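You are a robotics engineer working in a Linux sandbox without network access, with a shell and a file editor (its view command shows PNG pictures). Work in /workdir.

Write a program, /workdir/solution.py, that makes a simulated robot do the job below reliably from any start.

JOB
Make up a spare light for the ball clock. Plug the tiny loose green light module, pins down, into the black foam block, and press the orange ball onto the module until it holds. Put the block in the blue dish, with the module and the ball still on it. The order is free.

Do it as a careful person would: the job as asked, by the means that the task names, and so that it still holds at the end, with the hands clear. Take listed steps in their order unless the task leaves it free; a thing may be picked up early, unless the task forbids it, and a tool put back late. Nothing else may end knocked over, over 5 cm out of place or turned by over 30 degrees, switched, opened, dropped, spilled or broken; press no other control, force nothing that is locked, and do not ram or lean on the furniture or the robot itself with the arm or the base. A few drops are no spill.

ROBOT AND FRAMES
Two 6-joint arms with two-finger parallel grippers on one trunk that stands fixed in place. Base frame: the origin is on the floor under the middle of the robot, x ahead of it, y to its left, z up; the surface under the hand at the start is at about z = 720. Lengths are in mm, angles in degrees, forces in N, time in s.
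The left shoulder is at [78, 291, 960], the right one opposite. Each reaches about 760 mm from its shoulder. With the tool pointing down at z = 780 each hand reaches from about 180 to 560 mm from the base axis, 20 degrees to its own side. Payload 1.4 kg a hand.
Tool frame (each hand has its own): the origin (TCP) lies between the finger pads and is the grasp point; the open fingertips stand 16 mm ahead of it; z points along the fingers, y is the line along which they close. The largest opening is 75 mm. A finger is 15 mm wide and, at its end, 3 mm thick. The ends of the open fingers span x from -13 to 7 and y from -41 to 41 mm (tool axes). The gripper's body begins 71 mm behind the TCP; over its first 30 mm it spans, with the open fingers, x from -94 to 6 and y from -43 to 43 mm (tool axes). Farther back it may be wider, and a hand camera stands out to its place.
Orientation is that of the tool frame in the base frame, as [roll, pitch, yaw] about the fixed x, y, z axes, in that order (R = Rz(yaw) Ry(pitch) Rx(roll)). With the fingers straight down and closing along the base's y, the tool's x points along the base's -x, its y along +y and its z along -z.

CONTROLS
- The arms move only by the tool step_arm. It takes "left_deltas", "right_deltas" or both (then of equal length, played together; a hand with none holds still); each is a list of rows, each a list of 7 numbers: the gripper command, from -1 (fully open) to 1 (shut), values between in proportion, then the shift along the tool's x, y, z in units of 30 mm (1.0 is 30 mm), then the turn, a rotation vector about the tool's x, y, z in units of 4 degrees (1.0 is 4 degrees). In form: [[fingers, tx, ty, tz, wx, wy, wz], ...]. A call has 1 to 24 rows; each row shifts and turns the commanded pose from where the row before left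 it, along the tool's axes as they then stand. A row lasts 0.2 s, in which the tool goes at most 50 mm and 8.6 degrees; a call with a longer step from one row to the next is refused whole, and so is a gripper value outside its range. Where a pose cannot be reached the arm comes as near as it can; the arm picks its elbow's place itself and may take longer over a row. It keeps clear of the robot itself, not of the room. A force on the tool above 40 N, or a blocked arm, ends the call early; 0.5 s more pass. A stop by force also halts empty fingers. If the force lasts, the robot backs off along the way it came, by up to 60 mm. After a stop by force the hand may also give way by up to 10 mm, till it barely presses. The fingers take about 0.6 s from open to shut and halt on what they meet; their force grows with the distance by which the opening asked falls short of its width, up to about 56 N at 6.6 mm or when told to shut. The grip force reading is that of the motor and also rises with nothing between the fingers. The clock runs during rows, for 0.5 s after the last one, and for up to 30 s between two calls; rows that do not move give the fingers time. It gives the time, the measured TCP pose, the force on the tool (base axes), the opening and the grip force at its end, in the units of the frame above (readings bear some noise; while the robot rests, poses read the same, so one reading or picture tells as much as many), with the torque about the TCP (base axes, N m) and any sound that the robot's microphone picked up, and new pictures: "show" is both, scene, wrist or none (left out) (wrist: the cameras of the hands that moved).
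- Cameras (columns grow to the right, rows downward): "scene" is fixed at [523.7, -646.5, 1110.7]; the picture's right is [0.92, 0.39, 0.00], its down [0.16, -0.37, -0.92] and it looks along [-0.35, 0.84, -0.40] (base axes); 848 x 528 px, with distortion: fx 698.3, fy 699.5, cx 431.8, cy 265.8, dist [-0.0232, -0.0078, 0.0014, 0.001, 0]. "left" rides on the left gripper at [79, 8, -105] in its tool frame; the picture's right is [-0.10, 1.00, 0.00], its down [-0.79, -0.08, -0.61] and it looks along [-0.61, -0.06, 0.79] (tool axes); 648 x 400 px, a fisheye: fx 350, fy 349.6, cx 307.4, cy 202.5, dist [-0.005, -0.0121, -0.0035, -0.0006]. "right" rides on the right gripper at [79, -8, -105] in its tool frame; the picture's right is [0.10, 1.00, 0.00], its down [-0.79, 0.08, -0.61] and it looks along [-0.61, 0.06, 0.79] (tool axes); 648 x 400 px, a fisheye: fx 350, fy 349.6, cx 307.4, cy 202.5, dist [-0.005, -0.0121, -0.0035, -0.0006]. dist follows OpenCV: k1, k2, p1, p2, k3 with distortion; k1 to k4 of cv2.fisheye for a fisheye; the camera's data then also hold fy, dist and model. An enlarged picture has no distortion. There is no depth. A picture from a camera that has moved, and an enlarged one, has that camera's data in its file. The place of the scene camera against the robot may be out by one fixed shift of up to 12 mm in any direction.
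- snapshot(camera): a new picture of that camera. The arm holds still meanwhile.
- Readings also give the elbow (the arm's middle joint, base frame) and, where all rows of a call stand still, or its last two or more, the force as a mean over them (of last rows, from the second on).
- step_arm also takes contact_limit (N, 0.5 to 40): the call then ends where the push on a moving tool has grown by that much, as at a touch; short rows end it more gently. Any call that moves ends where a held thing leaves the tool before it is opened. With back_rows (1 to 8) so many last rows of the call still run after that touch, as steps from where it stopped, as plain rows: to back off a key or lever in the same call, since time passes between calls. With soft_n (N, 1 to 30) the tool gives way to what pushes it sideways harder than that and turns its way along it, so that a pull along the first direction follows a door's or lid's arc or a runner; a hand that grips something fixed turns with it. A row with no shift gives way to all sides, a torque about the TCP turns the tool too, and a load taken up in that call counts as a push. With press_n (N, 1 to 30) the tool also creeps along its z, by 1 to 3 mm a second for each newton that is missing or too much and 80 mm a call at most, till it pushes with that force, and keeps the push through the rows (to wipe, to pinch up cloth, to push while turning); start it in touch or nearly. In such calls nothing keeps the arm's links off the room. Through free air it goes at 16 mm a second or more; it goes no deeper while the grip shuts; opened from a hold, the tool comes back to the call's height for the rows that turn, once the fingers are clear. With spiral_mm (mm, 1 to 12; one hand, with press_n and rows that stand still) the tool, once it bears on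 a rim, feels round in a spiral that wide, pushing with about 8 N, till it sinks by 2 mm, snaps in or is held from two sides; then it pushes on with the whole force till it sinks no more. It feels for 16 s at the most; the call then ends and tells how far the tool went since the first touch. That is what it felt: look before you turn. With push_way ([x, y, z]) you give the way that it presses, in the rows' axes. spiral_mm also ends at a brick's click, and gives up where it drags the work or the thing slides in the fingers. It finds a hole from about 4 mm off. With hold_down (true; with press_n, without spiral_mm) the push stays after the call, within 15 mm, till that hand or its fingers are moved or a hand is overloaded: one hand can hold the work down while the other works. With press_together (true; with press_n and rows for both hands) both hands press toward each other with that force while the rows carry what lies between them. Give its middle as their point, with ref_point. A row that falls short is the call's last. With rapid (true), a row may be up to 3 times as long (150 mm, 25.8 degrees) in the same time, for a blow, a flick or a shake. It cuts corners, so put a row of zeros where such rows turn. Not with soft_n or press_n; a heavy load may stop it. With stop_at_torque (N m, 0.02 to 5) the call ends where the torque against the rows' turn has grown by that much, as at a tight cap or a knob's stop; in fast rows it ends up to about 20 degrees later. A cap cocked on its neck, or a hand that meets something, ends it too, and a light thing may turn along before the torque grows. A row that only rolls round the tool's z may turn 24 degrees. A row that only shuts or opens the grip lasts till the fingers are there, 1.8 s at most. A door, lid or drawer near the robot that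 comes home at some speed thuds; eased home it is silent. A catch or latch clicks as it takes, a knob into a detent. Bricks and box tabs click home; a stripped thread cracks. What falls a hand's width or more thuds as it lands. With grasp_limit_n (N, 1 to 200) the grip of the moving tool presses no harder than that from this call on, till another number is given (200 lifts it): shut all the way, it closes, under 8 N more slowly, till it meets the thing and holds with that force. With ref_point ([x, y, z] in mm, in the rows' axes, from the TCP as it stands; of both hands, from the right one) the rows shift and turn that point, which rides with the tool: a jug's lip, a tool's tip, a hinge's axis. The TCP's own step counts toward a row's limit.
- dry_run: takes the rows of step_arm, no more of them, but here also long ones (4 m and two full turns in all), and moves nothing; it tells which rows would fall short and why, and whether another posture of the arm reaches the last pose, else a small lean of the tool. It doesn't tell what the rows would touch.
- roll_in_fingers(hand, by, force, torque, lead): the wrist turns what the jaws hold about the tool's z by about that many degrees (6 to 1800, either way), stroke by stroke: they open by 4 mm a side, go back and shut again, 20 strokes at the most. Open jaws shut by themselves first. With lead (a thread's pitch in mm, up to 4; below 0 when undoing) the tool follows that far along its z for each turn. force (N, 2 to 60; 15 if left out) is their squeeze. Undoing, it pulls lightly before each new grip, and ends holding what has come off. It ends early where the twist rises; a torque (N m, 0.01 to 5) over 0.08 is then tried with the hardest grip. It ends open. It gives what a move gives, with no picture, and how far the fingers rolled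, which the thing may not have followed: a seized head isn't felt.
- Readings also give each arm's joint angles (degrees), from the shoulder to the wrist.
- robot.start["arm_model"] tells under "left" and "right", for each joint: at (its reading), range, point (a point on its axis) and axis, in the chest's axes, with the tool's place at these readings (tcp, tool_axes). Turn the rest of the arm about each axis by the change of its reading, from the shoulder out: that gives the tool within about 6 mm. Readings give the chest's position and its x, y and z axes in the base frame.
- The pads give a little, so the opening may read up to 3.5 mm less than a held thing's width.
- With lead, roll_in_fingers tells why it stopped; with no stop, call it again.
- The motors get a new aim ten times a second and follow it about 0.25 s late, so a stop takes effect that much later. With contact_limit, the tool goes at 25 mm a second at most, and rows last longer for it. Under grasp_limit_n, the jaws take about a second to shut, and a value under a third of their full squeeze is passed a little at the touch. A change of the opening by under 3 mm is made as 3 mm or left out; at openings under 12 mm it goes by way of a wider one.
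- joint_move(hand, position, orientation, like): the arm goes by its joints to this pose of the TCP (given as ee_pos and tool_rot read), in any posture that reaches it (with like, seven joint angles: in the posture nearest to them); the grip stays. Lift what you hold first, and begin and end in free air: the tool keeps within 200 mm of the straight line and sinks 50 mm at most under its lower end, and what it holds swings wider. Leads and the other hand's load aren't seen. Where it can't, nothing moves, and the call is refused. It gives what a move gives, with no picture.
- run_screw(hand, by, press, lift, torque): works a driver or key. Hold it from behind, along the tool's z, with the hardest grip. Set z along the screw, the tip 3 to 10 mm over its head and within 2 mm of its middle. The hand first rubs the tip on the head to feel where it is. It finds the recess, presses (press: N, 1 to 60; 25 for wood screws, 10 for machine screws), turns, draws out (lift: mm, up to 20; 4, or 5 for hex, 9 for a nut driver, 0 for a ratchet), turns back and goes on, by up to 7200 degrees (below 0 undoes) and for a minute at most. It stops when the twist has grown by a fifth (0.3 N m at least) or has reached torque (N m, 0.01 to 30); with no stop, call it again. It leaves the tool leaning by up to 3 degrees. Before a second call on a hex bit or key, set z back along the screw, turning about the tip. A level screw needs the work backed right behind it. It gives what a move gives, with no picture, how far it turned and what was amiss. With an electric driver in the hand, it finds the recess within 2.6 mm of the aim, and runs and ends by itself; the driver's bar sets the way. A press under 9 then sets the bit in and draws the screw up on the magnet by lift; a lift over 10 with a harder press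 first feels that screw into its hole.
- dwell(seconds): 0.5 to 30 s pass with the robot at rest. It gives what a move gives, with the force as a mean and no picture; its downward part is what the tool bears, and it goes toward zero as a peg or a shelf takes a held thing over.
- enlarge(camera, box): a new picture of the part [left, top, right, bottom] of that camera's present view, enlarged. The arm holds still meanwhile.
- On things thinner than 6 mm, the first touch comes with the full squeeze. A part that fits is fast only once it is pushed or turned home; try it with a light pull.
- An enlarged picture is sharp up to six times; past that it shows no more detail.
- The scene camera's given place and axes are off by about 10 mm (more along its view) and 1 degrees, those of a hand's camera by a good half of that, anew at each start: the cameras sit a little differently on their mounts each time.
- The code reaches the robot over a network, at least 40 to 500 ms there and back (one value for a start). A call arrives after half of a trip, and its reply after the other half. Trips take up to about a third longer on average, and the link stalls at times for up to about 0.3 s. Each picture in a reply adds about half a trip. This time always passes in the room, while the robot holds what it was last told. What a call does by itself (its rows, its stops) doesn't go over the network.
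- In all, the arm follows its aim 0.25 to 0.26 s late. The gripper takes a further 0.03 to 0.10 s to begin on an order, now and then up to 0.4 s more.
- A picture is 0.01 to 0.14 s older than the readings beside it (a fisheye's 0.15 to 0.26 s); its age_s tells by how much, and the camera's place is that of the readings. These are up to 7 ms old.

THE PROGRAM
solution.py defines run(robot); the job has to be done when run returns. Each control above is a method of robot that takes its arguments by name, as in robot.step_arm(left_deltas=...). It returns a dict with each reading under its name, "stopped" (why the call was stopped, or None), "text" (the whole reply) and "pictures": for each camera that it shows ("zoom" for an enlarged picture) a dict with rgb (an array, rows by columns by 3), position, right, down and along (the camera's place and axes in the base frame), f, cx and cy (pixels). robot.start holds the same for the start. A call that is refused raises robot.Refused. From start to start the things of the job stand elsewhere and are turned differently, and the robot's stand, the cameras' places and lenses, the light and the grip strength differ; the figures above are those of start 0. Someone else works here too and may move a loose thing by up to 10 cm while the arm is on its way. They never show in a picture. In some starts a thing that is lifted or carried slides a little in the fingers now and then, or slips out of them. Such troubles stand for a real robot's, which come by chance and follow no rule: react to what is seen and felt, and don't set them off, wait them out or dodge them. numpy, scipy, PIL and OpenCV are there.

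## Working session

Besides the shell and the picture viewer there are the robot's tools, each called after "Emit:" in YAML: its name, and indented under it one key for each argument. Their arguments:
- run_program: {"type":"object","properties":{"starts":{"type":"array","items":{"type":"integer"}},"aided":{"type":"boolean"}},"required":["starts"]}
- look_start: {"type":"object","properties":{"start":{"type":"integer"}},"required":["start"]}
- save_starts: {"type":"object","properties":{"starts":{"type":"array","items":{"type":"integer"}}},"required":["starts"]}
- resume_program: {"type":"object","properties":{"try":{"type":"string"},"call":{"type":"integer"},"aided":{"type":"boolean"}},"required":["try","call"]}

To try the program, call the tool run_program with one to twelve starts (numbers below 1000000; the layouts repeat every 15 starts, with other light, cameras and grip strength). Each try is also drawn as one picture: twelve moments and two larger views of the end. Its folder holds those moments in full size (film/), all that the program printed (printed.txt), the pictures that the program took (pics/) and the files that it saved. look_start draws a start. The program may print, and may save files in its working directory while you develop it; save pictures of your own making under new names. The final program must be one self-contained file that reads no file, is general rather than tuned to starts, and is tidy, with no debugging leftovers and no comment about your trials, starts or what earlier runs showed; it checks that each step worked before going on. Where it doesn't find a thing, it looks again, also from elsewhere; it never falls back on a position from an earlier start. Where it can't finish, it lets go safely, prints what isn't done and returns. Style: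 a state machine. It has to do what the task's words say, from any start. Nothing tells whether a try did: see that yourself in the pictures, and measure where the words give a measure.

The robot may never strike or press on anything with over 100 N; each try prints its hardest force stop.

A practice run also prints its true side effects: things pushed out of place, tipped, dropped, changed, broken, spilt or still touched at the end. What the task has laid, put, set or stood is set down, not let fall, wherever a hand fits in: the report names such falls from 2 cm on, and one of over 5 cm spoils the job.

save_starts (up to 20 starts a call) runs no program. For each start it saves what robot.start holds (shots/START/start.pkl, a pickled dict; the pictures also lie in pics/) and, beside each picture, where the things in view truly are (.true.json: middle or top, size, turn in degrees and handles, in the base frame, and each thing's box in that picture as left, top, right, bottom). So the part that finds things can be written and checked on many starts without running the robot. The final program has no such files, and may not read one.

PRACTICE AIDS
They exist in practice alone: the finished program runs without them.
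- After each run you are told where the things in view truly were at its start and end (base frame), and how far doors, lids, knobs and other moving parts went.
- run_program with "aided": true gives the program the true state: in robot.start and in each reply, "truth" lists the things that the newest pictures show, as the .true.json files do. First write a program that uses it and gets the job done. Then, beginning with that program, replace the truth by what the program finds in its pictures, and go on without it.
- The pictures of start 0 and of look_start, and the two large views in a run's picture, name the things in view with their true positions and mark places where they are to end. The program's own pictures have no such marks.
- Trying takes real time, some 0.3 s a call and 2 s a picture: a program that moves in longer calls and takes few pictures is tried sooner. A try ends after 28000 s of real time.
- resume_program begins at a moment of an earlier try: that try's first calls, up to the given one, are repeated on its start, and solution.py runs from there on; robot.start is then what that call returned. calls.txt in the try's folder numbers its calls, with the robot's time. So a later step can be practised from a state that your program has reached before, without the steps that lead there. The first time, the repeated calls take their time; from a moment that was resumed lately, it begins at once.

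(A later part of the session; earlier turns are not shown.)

```bash
cd /workdir && ls && wc -l src/*.py && cat build.sh && cat src/a_head.py src/c_hand.py
```

```text
__pycache__
build.sh
dev
exp.sh
pics
runs
shots
solution.py
src
src_v0
src_v1
src_v2
start0
trace.txt
  136 src/a_head.py
  307 src/b_vision.py
  192 src/c_hand.py
  496 src/d_job.py
 1131 total
#!/bin/bash
cd /workdir
if [ "$1" = final ]; then
  cat src/a_head.py src/b_vision.py src/c_hand.py src/d_job.py | grep -v -E '^\s*(NOTE|TRACE|DEBUG)\(' > solution.py
else
  cat src/a_head.py dev/dbg.py src/b_vision.py src/c_hand.py src/d_job.py dev/tail.py > solution.py
fi
python -m py_compile solution.py && wc -l solution.py
"""Make up a spare clock light: module into the foam block, ball onto the module, block into the dish.

The joint readings are some millimetres and degrees off, so each fine move is steered by the hand
camera: it is calibrated on the fingertips, and the known outline of each part is fitted to its
pictures. Lengths are in mm, angles in degrees, forces in N.
"""
from contextlib import suppress
from dataclasses import dataclass, replace
from enum import Enum, auto
from itertools import product
from typing import Callable

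import cv2
import numpy as np
from scipy.optimize import least_squares
from scipy.spatial.transform import Rotation

UP = np.array([0.0, 0.0, 1.0])
BENCH_Z = 720.0
BENCH_X, BENCH_Y = (150, 700), (-420, 420)

FOAM_SIZE, FOAM_ROUNDING = np.array([50.0, 40.0, 8.0]), 1.6
BOARD_SIZE = np.array([31.0, 20.0, 3.1])
RING_PLACE, RING_RADIUS, RING_HOLE = (12.8, 7.3), 2.04, 1.12
COLLAR_RADIUS, COLLAR_HEIGHT = 4.05, 2.4
BALL_RADIUS = 20.0
DISH_SIZE, DISH_FLOOR = np.array([94.0, 94.0, 22.0]), 2.0

IDLE_JOINT = 2
JOINT_SLACK = np.array([0.2, 0.7, 0.15, 0.0, 0.1, 0.0])
JOINT_STIFFNESS = np.array([1.4, 1.4, 1.4, 0.35, 0.2, 0.2])

# Where the left hand looks over the bench, and where it waits: x, y, z, heading, slant. The right one mirrors it.
LOOKOUTS = ((290, 180, 980, -20, 15), (380, 240, 950, -55, 20), (300, 150, 950, 0, 5), (250, 220, 940, -30, 0))
ASIDE = (215, 330, 950, -15, 0)
MOST_LEAN = 10.0
CLEARANCE = 14.0
PULL_HEIGHT = 18.0
DEEP_HOLD = 13.5
EASY_REACH = 430.0
ELBOW_ROOM = 310.0
MOST_PRESSES = 10
MOST_SETBACKS = 12
# The dips and twists that work the ball onto the module.
WIGGLE = ([(4, 0)] + [(8, twist) for twist in (0, 8, 16, 8, 0, -8, -16, -8) * 2]
          + [(8, 0), (6, 4), (4, -4), (2, 4), (0, -4), (-2, 4), (0, 0)])

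FULL_OPENING = 75.0
# A finger's outline as its hand camera sees it: tool axes, with y counted from the pad.
FINGER = np.array([[7.2, 18.7, -40.0], [6.9, 7.1, -11.8], [6.4, 2.6, 16.0],
                   [6.3, 0.0, 16.0], [-4.8, 0.0, 16.0], [-24.6, 0.0, -8.0]])


# ---------------------------------------------------------------- geometry

def length(vector):
    return float(np.linalg.norm(vector))


def unit(vectors):
    return vectors / (np.linalg.norm(vectors, axis=-1, keepdims=True) + 1e-12)


def turn(rotation_vector):
    return Rotation.from_rotvec(rotation_vector, degrees=True).as_matrix()


def turn_vector(matrix):
    return Rotation.from_matrix(matrix).as_rotvec(degrees=True)


def turn_onto(start, end):
    """The shortest turn that takes one direction onto another."""
    axis = np.cross(start, end)
    return turn(unit(axis) * np.degrees(np.arctan2(length(axis), np.dot(start, end))))


def wrap(angle, period=360.0):
    return (angle + period / 2) % period - period / 2


def bearing(vector):
    return float(np.degrees(np.arctan2(vector[1], vector[0])))


def apart(points, other):
    return np.linalg.norm((points - other)[..., :2], axis=-1)


def off_track(point, start, end):
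    """How far a point lies beside the straight way from start to end."""
    way = (end - start) * [1, 1, 0]
    return apart(start + np.clip((point - start) @ way / (way @ way + 1e-9), 0, 1) * way, point)


def ramp(values, zero, one):
    return np.clip((values - zero) / (one - zero), 0, 1)


def lattice(*spans):
    """All points of a grid about zero; each span is (half width, step)."""
    lines = [np.arange(-half, half + 1e-6, step) for half, step in spans]
    return np.stack(np.meshgrid(*lines), -1).reshape(-1, len(spans))


class Pose:
    """A place and its axes (columns). Called on points, it takes them out of its own frame."""

    def __init__(self, at, axes=None):
        self.at = np.array(at, float)
        self.axes = np.eye(3) if axes is None else axes

    def __call__(self, points):
        return np.asarray(points, float) @ self.axes.T + self.at

    def __matmul__(self, other):
        return Pose(self(other.at), self.axes @ other.axes)

    def inverse(self):
        return Pose(-self.at @ self.axes, self.axes.T)

    def moved(self, shift, rotation_vector=(0, 0, 0)):
        return Pose(self.at + shift, turn(rotation_vector) @ self.axes)

    def turned(self, rotation, pivot):
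        return Pose(pivot + rotation @ (self.at - pivot), rotation @ self.axes)

    @property
    def yaw(self):
        return bearing(self.axes[:, 0])

    @property
    def tilt(self):
        return float(np.degrees(np.arccos(np.clip(self.axes[2, 2], -1, 1))))


# ---------------------------------------------------------------- arms

class Setback(Exception):
    """A step did not work out."""


def pointing(heading, slant=0.0):
    """Tool axes with the fingers down, slanted toward the heading, and closing across it."""
    return turn(heading * UP) @ turn([0, 180 - slant, 0])


class Hand(Camera):
    """One arm with its gripper and camera."""

    def __init__(self, robot, name):
        super().__init__(robot, name)
        self.reply = robot.start
        self.model = robot.start["arm_model"][name]
        self.shoulder = np.add(self.model["point"][0], robot.start["chest position"])
        self.droop = np.eye(3)
        self.command = self.read_pose
        self.eye = self.pose.inverse() @ View(robot.start["pictures"][name]).pose
        self.calibrated = False
        self.grip = 0.0

    def reading(self, name):
        return np.array(self.reply[f"{self.name}_{name}"], float)

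    @property
    def read_pose(self):
        return Pose(self.reading("ee_pos"), Rotation.from_euler("xyz", self.reading("tool_rot"), degrees=True).as_matrix())

    @property
    def pose(self):
        return self.corrected(self.read_pose)

    @property
    def opening(self):
        return float(self.reading("width"))

    @property
    def heard_snap(self):
        return "snap" in str(self.reply.get("heard"))

    def lean(self, point):
        """How the tool truly leans against its readings when it is at this point."""
        swing = turn(self.facing(point) * UP)
        return swing @ self.droop @ swing.T

    def corrected(self, pose):
        return Pose(pose.at, self.lean(pose.at) @ pose.axes)

    def level(self, flat):
        """Take a thing that lies flat as a spirit level; gives its pose as seen after that."""
        fix, at = turn_onto(flat.axes[:, 2], UP), self.pose.at
        swing = turn(self.facing(at) * UP)
        self.droop = swing.T @ fix @ swing @ self.droop
        return flat.turned(fix, at)

    def facing(self, point):
        return bearing(point - self.shoulder)

    def distance(self, points):
        return np.linalg.norm((points - self.shoulder)[..., :2], axis=-1)

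    def heading(self, pose):
        ahead = self.facing(pose.at)
        return ahead + wrap(bearing(pose.axes[:, 1]) - 90 - ahead)

    def heading_for(self, pose, period):
        """The easiest of the headings that line up with a thing; in a close call, the present one."""
        easiest = self.facing(pose.at) + 0.15 * (self.heading(self.pose) - self.facing(self.pose.at))
        return easiest + wrap(pose.yaw - easiest, period)

    def bent(self, change):
        """The tool's shift and turn when the joints turn by so much from where they are."""
        model, tools = self.model, []
        for angles in self.reading("joint angles") + np.outer([0, 1], np.insert(change, IDLE_JOINT, 0)):
            link = Pose([0, 0, 0])
            for point, axis, angle in zip(model["point"], model["axis"], angles - model["at"]):
                link = link @ Pose([0, 0, 0]).turned(turn(np.multiply(axis, angle)), point)
            tools.append(link @ Pose(model["tcp"]))
        return np.append(tools[1].at - tools[0].at, turn_vector(tools[1].axes @ tools[0].axes.T))

    def jacobian(self):
        return np.array([self.bent(change) for change in np.eye(6) / 100]) * 100

    def give(self, push):
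        """How far each joint gives under a push straight down."""
        return -push * np.degrees(self.jacobian()[:, 2]) / 1000 / JOINT_STIFFNESS

    def rows(self, path):
        """The rows that lead the command through these poses, and where they leave it."""
        rows, command = [], self.command
        for pose in path:
            step = command.inverse() @ Pose(pose.at, self.lean(pose.at).T @ pose.axes)
            rows.append([self.grip, *map(float, step.at / 30), *map(float, turn_vector(step.axes) / 4)])
            command = command @ Pose(step.at, turn(turn_vector(step.axes)))
        return {f"{self.name}_deltas": rows}, command

    def reaches(self, path):
        return f"{self.name} hand would fall short" not in self.robot.dry_run(**self.rows(path)[0])

    def follow(self, path, **options):
        for first in range(0, len(path), 24):
            if not self.reaches(path[first:first + 24]):
                raise Setback(f"a pose is out of the {self.name} hand's reach")
            rows, command = self.rows(path[first:first + 24])
            self.reply = self.robot.step_arm(**rows, **options)
            self.command = self.read_pose if self.reply["stopped"] else command
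            TRACE(self, rows, options)
            if self.reply["stopped"]:
                raise Setback(self.reply["stopped"])

    def move(self, target, speed=120.0):
        start = self.corrected(self.command)
        swing = self.heading(target) - self.heading(start)
        rest = turn_vector(start.axes.T @ turn(-swing * UP) @ target.axes)
        count = int(np.ceil(max(length(target.at - start.at) / (0.2 * speed), np.hypot(swing, length(rest)) / 6, 1)))
        self.follow([Pose(start.at + share * (target.at - start.at), turn(share * swing * UP) @ start.axes @ turn(share * rest))
                     for share in np.arange(1, count + 1) / count] + [target])

    def nudge(self, target, push=0.0, speed=30.0):
        """Go to a near pose, leading each joint by its slack and by what the push bends it."""
        pose, give = self.pose, self.give(push)
        way = np.linalg.solve(self.jacobian().T, np.append(target.at - pose.at, turn_vector(target.axes @ pose.axes.T)))
        lead = np.clip(5 * (way + give), -JOINT_SLACK, JOINT_SLACK) + give
        self.move(target.moved(*np.split(self.bent(way + lead) - self.bent(way), 2)), speed)

    def settle(self, target, across, in_height):
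        """Nudge the tool until it is within these distances of the target, or five times."""
        aim = target
        for _ in range(5):
            self.nudge(aim)
            miss = target.at - self.pose.at
            if length(miss[:2]) < across and abs(miss[2]) < in_height:
                return
            aim = aim.moved(0.3 * miss)

    def push_along(self, path, push):
        lead = np.split(self.bent(self.give(push)), 2)
        self.follow([pose.moved(*lead) for pose in path])

    def back_off(self, distance):
        self.nudge(self.pose @ Pose([0, 0, -distance]), speed=60)

    def park(self, lookout):
        """Go to a lookout; the joint move there ties the command to a known pose again."""
        x, y, z, heading, slant = lookout
        side = np.sign(self.shoulder[1])
        pose = Pose([x, side * y, z], pointing(side * heading, slant))
        if length(pose.at - self.command.at) < 1:
            return
        with suppress(Setback):
            self.move(self.corrected(pose), 180)
        angles = Rotation.from_matrix(pose.axes).as_euler("xyz", degrees=True)
        self.reply = self.robot.joint_move(hand=self.name, position=pose.at.tolist(), orientation=angles.tolist(),
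                                           like=self.reading("joint angles").tolist())
        self.command = pose
        TRACE(self, {0: []}, {})

    def stand(self, rows, **options):
        self.follow([self.corrected(self.command)] * rows, **options)

    def open_to(self, opening):
        self.grip = float(np.clip(1 - 2 * opening / FULL_OPENING, -1, 1))
        self.stand(3)

    def shut(self, force):
        self.grip = 1.0
        self.stand(5, grasp_limit_n=force)

    def view_of(self, picture):
        view, tool = View(picture, self.pose @ self.eye), self.pose
        finger = np.vstack([[8, 30, -65], FINGER, [-60, 0, -33], [-60, 30, -70]]) + [0, self.opening / 2, 0]
        for side in (1, -1):
            view.hide(tool(finger * [1, side, 1]), 0.7)
        view.hide(tool([[-38, -80, -38], [-38, 0, -38], [-38, 80, -38], [-38, 80, -110], [-38, -80, -110]]))
        return view

    def calibrate(self):
        """Find where the camera sits on the hand from where it sees the fingers."""
        view = View(self.enlargement(self.pose([0, 0, -5]), 48), self.pose @ self.eye)
        image, fingers = view.shade((-0.5, -0.3, -0.2)), fingers_outline(self.opening)
        shifts = lattice((20, 1.25), (20, 1.25), (20, 4)) @ view.pose.axes.T
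        tool, _ = search(view, image, lambda eye: fingers, self.pose, shifts, [0], 1.4, 0.3)
        tool, support = fit(view, image, lambda eye: fingers, tool, np.array([9, 9, 9, 1, 1, 1]), (2.5, 1.5, 0.8, 0.5))
        NOTE("calibrated", self.name, support, (tool.inverse() @ view.pose).at)
        if support > 0.6:
            self.eye, self.calibrated = tool.inverse() @ view.pose, True
```

```bash
cd /workdir && cat src/d_job.py
```

```text
# ---------------------------------------------------------------- handling

@dataclass(frozen=True)
class Grasp:
    hold: tuple      # the thing's origin in the tool frame
    period: float    # the turn after which the same grasp serves again
    opening: float
    force: float
    width: float     # a smaller opening means that the thing is not held


GRASPS = {FOAM: Grasp((0, 0, 9), 90, 68, 7, 28),
          MODULE: Grasp((0, 0, 13.3), 180, 31, 15, 17),
          BALL: Grasp((-3, 0, 4), 1, 58, 7, 28)}
PARTS = (FOAM, MODULE, BALL)


class Workbench:
    """What is known about the things, and the ways of looking at, carrying and joining them."""

    def __init__(self, robot):
        self.robot = robot
        self.hands = [Hand(robot, "left"), Hand(robot, "right")]
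        self.cameras = [*self.hands, Camera(robot, "scene")]
        self.hand = self.hands[0]
        self.places = {}        # where each thing was last seen at rest
        self.stack = [FOAM]     # the parts that hold together, from the bottom up
        self.held = None        # the thing between the fingers
        self.hold = None        # its pose in the tool frame
        self.pickup = None      # the tool's readings where it was taken

    def base(self, thing):
        """How high over the bench a thing rests."""
        return sum(part.height for part in self.stack[:self.stack.index(thing)]) if thing in self.stack else 0.0

    def summit(self, thing):
        """How high over the bench a thing reaches, with all that is on it."""
        top = self.stack[-1] if thing in self.stack else thing
        return self.base(top) + top.height + {MODULE: 5, BALL: BALL_RADIUS}.get(top, 0)

    def landmark(self, thing):
        """What a thing is found by: joined parts by the block, until the ball hides that."""
        if thing in self.stack:
            return BALL if BALL in self.stack else FOAM
        return thing

    def landmarks(self):
        return [thing for thing in (*PARTS, DISH) if thing is self.landmark(thing)]

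    def remember(self, thing, pose):
        """Note where a thing is, and with it the parts that it is joined to."""
        foot = pose.moved(-(self.base(thing) + thing.height) * UP)
        for part in self.stack if thing in self.stack else [thing]:
            self.places[part] = foot.moved((self.base(part) + part.height) * UP)

    # ---- looking

    def shows_module(self, thing):
        return thing is MODULE or (thing is FOAM and self.stack[-1] is MODULE)

    def close_look(self, thing, guesses, camera):
        """Measure a thing in an enlarged picture; a module on the block has the last word on the block's pose."""
        view = self.past_load(camera.zoom(guesses[0].at, thing.radius + 8))
        pose, seat = measure(view, thing, guesses), Pose(MODULE.height * UP)
        if pose and thing is FOAM and self.shows_module(thing):
            module = measure(view, MODULE, [pose @ seat])
            return module and module @ seat.inverse()
        return pose

    def locate(self, things, near=None):
        """Find things roughly with any camera, making sure of each by a close look; gives those not found."""
        views = {camera: self.past_load(camera.snapshot()) for camera in self.cameras}
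        missing = []
        for thing in things:
            hits = [(score + 0.1 * np.log(view.scale_at(poses[0].at)), poses, camera) for camera, view in views.items()
                    for score, poses in spot(view, thing, near, self.base(thing))]
            NOTE("locate", thing.name, [(camera.name[0], poses[0].at[:2], round(float(score), 2)) for score, poses, camera in hits])
            for _, guesses, camera in sorted(hits, key=lambda hit: -hit[0])[:4]:
                pose = self.close_look(thing, guesses, camera)
                if pose:
                    at = views[camera].at_height(pose.at, BENCH_Z + self.base(thing) + thing.height)
                    self.remember(thing, Pose(at, turn(pose.yaw * UP)))
                    NOTE("found", thing.name, camera.name, at)
                    break
            else:
                missing.append(thing)
        return missing

    def sight(self, thing):
        """Look at a thing with the working hand's camera; gives how far it is from where it was thought to be."""
        hand, thing = self.hand, self.landmark(thing)
        guess = self.places[thing]
        hits = spot(self.past_load(hand.snapshot()), thing, guess.at, guess.at[2] - thing.height - BENCH_Z)
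        pose = (hits and self.close_look(thing, hits[0][1], hand)) or self.close_look(thing, [guess], hand)
        if pose is None:
            if self.locate([thing], guess.at):
                raise Setback(f"the {thing.name} is no longer in sight")
            return np.inf
        self.remember(thing, hand.level(pose) if self.shows_module(thing) and pose.tilt < MOST_LEAN else pose)
        return apart(pose.at, guess.at)

    def held_outline(self, eye):
        if self.held is BALL:
            return ball_outline(eye, min(1.0, (self.hand.opening + 0.6) / (2 * BALL_RADIUS)))
        return self.held.sharp_outline(eye)

    def past_load(self, view):
        """The view with what the hand carries ruled out."""
        if self.held:
            view.hide(view.contour(self.held.outline, self.hand.pose @ self.hold))
        return view

    def gripping(self):
        return self.held is not None and self.hand.opening > GRASPS[self.held].width

    def check_hold(self, view=None):
        """Make sure that the thing is still between the fingers, and measure how it sits there."""
        hand, pose = self.hand, self.hand.pose @ self.hold
        if not self.gripping():
            raise Setback(f"the {self.held.name} is not between the fingers")
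        if self.held is not FOAM:
            pose = measure(view or hand.zoom(pose.at, 30), replace(self.held, sharp_outline=self.held_outline), [pose])
            if pose is None:
                raise Setback(f"the {self.held.name} has shifted in the fingers")
            self.hold = hand.pose.inverse() @ pose
            NOTE("hold", self.hold.at, turn_vector(self.hold.axes))

    # ---- carrying

    def grasp_pose(self, thing, slant, at=None):
        pose, grasp = self.places[thing], GRASPS[thing]
        heading = self.hand.heading_for(pose, grasp.period)
        at = pose.at if at is None else at
        axes = pointing(heading + self.hand.facing(at) - self.hand.facing(pose.at), slant)
        return Pose(at - axes @ grasp.hold, axes)

    def least_slant(self, thing, goal):
        """The most upright grasp that leaves the arm some room, both where the thing is and at its goal."""
        hand, at = self.hand, self.places[thing].at
        for room, slant in product((30, 10), sorted(range(-20, 51, 5), key=abs)):
            path = [self.grasp_pose(thing, slant) @ Pose([0, 0, -90])]
            for end, margin in (at, room), (np.append(goal[:2], at[2]), room * (1.6 if thing is BALL else 1)):
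                pose, ahead = self.grasp_pose(thing, slant, end), turn(hand.facing(end) * UP)[:, 0]
                path += [pose.moved(margin * ahead + 40 * UP), pose.moved(-margin * ahead)]
            if hand.reaches(path):
                return slant
        raise Setback(f"the {thing.name} is out of reach")

    def choose_hand(self, thing, goal):
        ends = np.array([self.places[thing].at, goal])
        self.hand, other = sorted(self.hands, key=lambda hand: np.sum(hand.distance(ends) ** 4))
        try:
            self.least_slant(thing, goal)
        except Setback:
            self.hand, other = other, self.hand
        other.park(ASIDE)

    def close_in(self, thing, goal):
        """Bring the open fingers round a thing, looking at it on the way; false if it was not where it seemed."""
        hand = self.hand
        for gap, tolerance in ((90, 50), (45, 12)):
            slant = self.least_slant(thing, goal)
            NOTE("slant", slant)
            hand.move(self.grasp_pose(thing, slant) @ Pose([0, 0, -gap]))
            if self.sight(thing) > tolerance:
                return False
        hand.open_to(GRASPS[thing].opening)
        hand.settle(self.grasp_pose(thing, slant) @ Pose([0, 0, -10 - thing.height]), 2, 3)
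        if self.sight(thing) > 7:
            return False
        hand.settle(self.grasp_pose(thing, slant) @ Pose([0, 0, -5]), 1.5, 3)
        hand.settle(self.grasp_pose(thing, slant), 2.5, 0.8 if thing is MODULE else 2)
        return True

    def pick(self, thing, goal):
        self.choose_hand(thing, goal)
        hand = self.hand
        for _ in range(5):
            if self.close_in(thing, goal):
                break
            hand.back_off(max(0.0, self.places[thing].at[2] + 80 - hand.pose.at[2]))
        else:
            raise Setback(f"the hand cannot get to the {thing.name}")
        hand.shut(GRASPS[thing].force)
        self.held, self.pickup = thing, hand.read_pose
        axes = {FOAM: self.places[FOAM].axes, MODULE: turn(hand.heading(hand.pose) * UP), BALL: hand.pose.axes}[thing]
        self.hold = hand.pose.inverse() @ Pose(self.places[thing].at, axes)
        self.check_hold()

    def carrying_to(self, point):
        """The tool's pose that has the held thing at this point, as upright as it was taken."""
        hand = self.hand
        swing = hand.facing(point) - hand.facing(self.pickup(self.hold.at))
        axes = hand.lean(point) @ turn(swing * UP) @ self.pickup.axes
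        return Pose(point - axes @ self.hold.at, axes)

    def carry(self, goal):
        """Take the held thing to over a point, just high enough to clear what is in the way."""
        hand, start = self.hand, self.hand.pose(self.hold.at)
        tops = [self.summit(thing) for thing in self.landmarks() if thing is not self.landmark(self.held)
                and off_track(self.places[thing].at, start, goal) < thing.radius + 55]
        height = self.places[self.held].at[2] + max(tops, default=0) + CLEARANCE
        if start[2] < height - 8:
            hand.nudge(hand.pose.moved((height - start[2]) * UP))
        hand.move(self.carrying_to(np.append(goal[:2], height)), 70)

    def bring_to(self, target):
        """Carry the held thing to beside its target, where it does not hide it, and look at that."""
        hand = self.hand
        for ahead, other_side in (15, False), (15, False), (35, False), (15, True), (35, False):
            at = self.places[target].at + (self.base(self.held) + self.held.height) * UP
            across = turn(hand.heading(self.carrying_to(at)) * UP)
            stops = [at + across @ [ahead, side * (target.radius + 30), 0] for side in (1, -1)]
            stops.sort(key=lambda stop: apart(stop, hand.pose.at), reverse=other_side)
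            self.carry(next((stop for stop in stops if hand.reaches([self.carrying_to(stop + CLEARANCE * UP)])), at))
            self.check_hold()
            if self.sight(target) < 45:
                return self.carry(self.places[target].at)
        raise Setback(f"the {target.name} is not where it seemed to be")

    def set_down(self, tool):
        """Lower the held thing to this pose and on until it is borne, then let go of it."""
        hand = self.hand
        hand.settle(tool.moved(8 * UP), 2.5, 4)
        for depth in range(0, 21, 3):
            hand.nudge(tool.moved(-depth * UP), 0.5)
            if hand.pose.at[2] > tool.at[2] - depth + 2.5:
                break
        self.let_go()

    def let_go(self):
        self.held = None
        self.hand.open_to(np.clip(self.hand.opening + 18, 38, 68))
        self.hand.back_off(70)

    def ball_in_dish(self):
        """Where the ball's middle is when the finished light stands in the dish."""
        return self.places[DISH].at + (DISH_FLOOR + self.base(BALL) + BALL.height - DISH.height) * UP

    def work_spot(self):
        """A free place for the foam block that the hands reach with ease; None if its own place will do."""
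        at, loose = self.places[FOAM].at, PARTS[len(self.stack):]
        spots = np.vstack([at, lattice((80, 10), (200, 10), (0, 1)) + [ELBOW_ROOM + 80, 0, at[2]]])
        cost = 0.1 * apart(spots, at) + 2 * np.maximum(ELBOW_ROOM - spots[:, 0], 0)
        for part, weight in zip(loose, (1, 0.6)):
            hand = min(self.hands, key=lambda hand: hand.distance(self.places[part].at))
            fetch, distance = hand.distance(self.places[part].at), hand.distance(spots)
            for reach in EASY_REACH, max(EASY_REACH, fetch - 40):
                cost += weight / 2 * np.abs(distance - np.clip(distance, min(fetch - 190, reach), reach))
        for thing in (*loose, DISH):
            cost += 4 * np.maximum(thing.radius + 70 - apart(spots, self.places[thing].at), 0)
        NOTE("spot", at, cost[0], spots[cost.argmin()], cost.min())
        return spots[cost.argmin()] if cost.min() < cost[0] - 35 else None

    # ---- joining

    def seat(self, foam):
        """Where the held part's origin is when it is home on the block."""
        return foam.at + (MODULE.height + BALL.height * (self.held is BALL)) * UP

    def gap_to(self, foam):
        return self.hand.pose(self.hold.at) - self.seat(foam)

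    def over_seat(self, shift):
        """The tool's pose that has the held part so far from its seat."""
        point = self.seat(self.places[FOAM]) + shift
        if self.held is BALL:
            return self.carrying_to(point)
        return Pose(point, turn(self.hand.heading_for(self.places[FOAM], 180) * UP)) @ self.hold.inverse()

    def foam_under_hand(self, guess, least_support):
        """Measure the held part and the foam block below it in one picture; gives the block's pose, or None."""
        view = self.hand.zoom((guess.at + self.hand.pose(self.hold.at)) / 2, 44)
        self.check_hold(view)
        foam = replace(FOAM, tilt_slack=0.4, least_support=least_support)
        return measure(self.past_load(view), foam, [Pose(guess.at, turn(guess.yaw * UP))])

    def compare(self):
        """Measure how far the held part is from its seat."""
        foam = self.foam_under_hand(self.places[FOAM], 0.65)
        if foam is None:
            raise Setback("the foam block is no longer under the hand")
        self.remember(FOAM, foam)
        NOTE("gap", self.gap_to(foam) @ turn(self.hand.facing(foam.at) * UP))
        return self.gap_to(foam)

    def lifts_foam(self):
        """Raise the held part, and see whether the block comes up with it."""
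        hand, rest = self.hand, self.places[FOAM]
        risen = min(self.gap_to(rest)[2], hand.pose.at[2] - self.pickup.at[2], PULL_HEIGHT)
        hand.nudge(hand.pose.moved((PULL_HEIGHT - risen) * UP))
        axes = (hand.pose @ self.hold if self.held is MODULE else rest).axes
        foam = self.foam_under_hand(Pose(rest.at + self.gap_to(rest), axes), 0.45)
        NOTE("pull", foam and self.gap_to(foam))
        return foam is not None and length(self.gap_to(foam) * [0.5, 0.5, 1]) < PULL_HEIGHT / 2

    def push_module_home(self, gap, push):
        if length(gap[:2]) < 1.5:
            self.hand.push_along([self.hand.pose] * 4, 1.5 * push)

    def work_ball_home(self, gap, push):
        """The hole fits the lamp's collar closely: dip its overhanging side beside the collar, draw that
        against the collar while twisting, and set the ball upright over it."""
        hand = self.hand
        for side in (0, 0, 0), (-0.8, 0, 0), (0.4, 0.7, 0), (0.4, -0.7, 0):
            if hand.heard_snap or length(gap[:2]) > 2.2:
                break
            tool = self.carrying_to(hand.pose(self.hold.at))
            hole, over = tool(self.hold.at) - BALL_RADIUS * UP, unit(gap * [1, 1, 0] + 1.5 * np.array(side))
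            hand.push_along([tool.turned(turn(dip * np.cross(UP, over)) @ turn(twist * UP), hole).moved(-5 * over)
                             for dip, twist in WIGGLE], push)
            gap = self.compare()


# ---------------------------------------------------------------- state machine

class State(Enum):
    SURVEY = auto()
    FETCH_FOAM = auto()
    PICK_PART = auto()
    BRING_PART = auto()
    PRESS_PART = auto()
    PULL_PART = auto()
    GRIP_HIGHER = auto()
    LEAVE_PART = auto()
    PICK_LIGHT = auto()
    PUT_IN_DISH = auto()
    CHECK = auto()
    RECOVER = auto()
    PUT_BACK = auto()
    DONE = auto()


class Job(Workbench):
    """Each state is the method of its name; it checks its own work and gives the next state.

    The module, and after it the ball, goes through the states from PICK_PART to LEAVE_PART."""

    def __init__(self, robot):
        super().__init__(robot)
        self.setbacks = 0
        self.presses = 0
        self.trim = np.zeros(3)
        self.may_fetch = True
        self.may_retry = False

    def survey(self):
        missing = self.landmarks()
        for lookout in np.roll(LOOKOUTS, -(self.setbacks // 2), axis=0):
            for hand in sorted(self.hands, key=lambda hand: hand is not self.hand):
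                hand.park(lookout)
                if not hand.calibrated:
                    hand.calibrate()
            missing = self.locate(missing)
            if not missing and all(hand.calibrated for hand in self.hands):
                break
        if missing:
            raise Setback(f"the {missing[0].name} is nowhere in sight")
        if BALL in self.stack:
            return State.PICK_LIGHT
        return State.FETCH_FOAM if self.may_fetch and self.work_spot() is not None else State.PICK_PART

    def fetch_foam(self):
        spot = self.work_spot()
        self.pick(FOAM, spot)
        self.carry(spot)
        self.set_down(self.carrying_to(np.append(spot[:2], self.places[FOAM].at[2])))
        self.may_fetch = False
        return State.SURVEY

    def pick_part(self):
        self.may_fetch = True
        self.pick(PARTS[len(self.stack)], self.places[FOAM].at)
        self.may_retry = True
        return State.BRING_PART

    def bring_part(self):
        if apart(self.hand.pose.at, self.places[FOAM].at) < 55 and self.lifts_foam():
            return State.LEAVE_PART
        self.bring_to(FOAM)
        self.hand.move(self.over_seat(22 * UP), 70)
        self.hand.settle(self.over_seat(14 * UP), 3, 4)
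        if self.held is BALL:
            self.hand.shut(25)
        self.compare()
        self.presses, self.trim = 0, np.zeros(3)
        return State.PRESS_PART

    def press_part(self):
        hover, push_home = (11, self.work_ball_home) if self.held is BALL else (7, self.push_module_home)
        self.hand.settle(self.over_seat(hover * UP), 1.5, 2)
        self.compare()
        self.hand.nudge(self.over_seat(self.trim), 0.8)
        gap = self.compare()
        self.trim = np.clip(self.trim - 0.3 * gap * [1, 1, 0], -2, 2)
        push_home(gap, 6 + self.presses / 2)
        self.presses += 1
        return State.PULL_PART

    def pull_part(self):
        if self.lifts_foam():
            return State.LEAVE_PART
        if self.presses >= MOST_PRESSES:
            raise Setback(f"the {self.held.name} does not go home")
        return State.GRIP_HIGHER if self.held is MODULE and self.hold.at[2] < DEEP_HOLD else State.PRESS_PART

    def grip_higher(self):
        """Fingertips that reach as far down as the pins keep the module off the foam: rest it there and take it anew."""
        hand = self.hand
        hand.nudge(self.over_seat(0), 0.5)
        module = hand.pose @ self.hold
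        hand.open_to(hand.opening + 8)
        hand.settle(hand.pose.moved(1.2 * UP), 2.5, 0.5)
        hand.shut(GRASPS[MODULE].force)
        self.hold = hand.pose.inverse() @ module
        self.check_hold()
        return State.PRESS_PART

    def leave_part(self):
        self.stack.append(self.held)
        self.remember(FOAM, self.places[FOAM])
        self.set_down(self.over_seat(0))
        return State.SURVEY

    def pick_light(self):
        self.pick(BALL, self.places[DISH].at)
        self.hand.shut(20)
        return State.PUT_IN_DISH

    def put_in_dish(self):
        self.bring_to(DISH)
        dish = self.close_look(DISH, [self.places[DISH]], self.hand)
        if dish is None:
            raise Setback("the dish is no longer under the hand")
        self.places[DISH] = dish
        self.set_down(self.carrying_to(self.ball_in_dish()))
        return State.CHECK

    def check(self):
        """The ball's place tells whether it still sits on the other parts, and they on the dish's floor."""
        self.remember(BALL, Pose(self.ball_in_dish()))
        for thing in DISH, BALL:
            if self.sight(thing) > 100:
                raise Setback(f"the {thing.name} cannot be made out")
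        offset = self.places[BALL].at - self.ball_in_dish()
        NOTE("check", offset)
        if offset[2] < -6:
            self.stack.pop()
            raise Setback("the ball has come off")
        if length(offset[:2]) > 28 or offset[2] > 9:
            raise Setback("the block does not lie flat in the dish")
        self.hand.park(LOOKOUTS[0])
        return State.DONE

    def recover(self):
        """A part that is still in hand gets a second try before it is put back."""
        self.hand.stand(10)
        may_retry, self.may_retry = self.may_retry, False
        return State.BRING_PART if may_retry and self.gripping() and self.held not in self.stack else State.PUT_BACK

    def put_back(self):
        """Set down what is still held where it came from, and get clear of the bench."""
        if self.gripping():
            self.carry(self.places[self.held].at)
            self.set_down(self.carrying_to(self.places[self.held].at))
        elif self.held or self.hand.pose.at[2] < BENCH_Z + 75:
            self.let_go()
        return State.SURVEY

    def give_up(self):
        with suppress(Setback, self.robot.Refused):
            self.put_back()
        with suppress(Setback, self.robot.Refused):
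            if self.held:
                height = self.hand.pose(self.hold.at)[2] - self.places[self.held].at[2]
                self.set_down(self.hand.pose.moved(-height * UP))
        steps = ("the module is not plugged into the foam block", "the ball is not on the module", "the block is not in the dish")
        print("Not done: " + "; ".join(steps[len(self.stack) - 1:]) + ".")

    def run(self):
        state = State.SURVEY
        while state is not State.DONE:
            try:
                NOTE("STATE", state.name)
                state = getattr(self, state.name.lower())()
            except (Setback, self.robot.Refused) as trouble:
                print(f"{state.name}: {trouble}")
                self.setbacks += 1
                if self.setbacks > MOST_SETBACKS:
                    return self.give_up()
                state = State.RECOVER
        print("The spare light stands in the dish.")


def run(robot):
    Job(robot).run()
```

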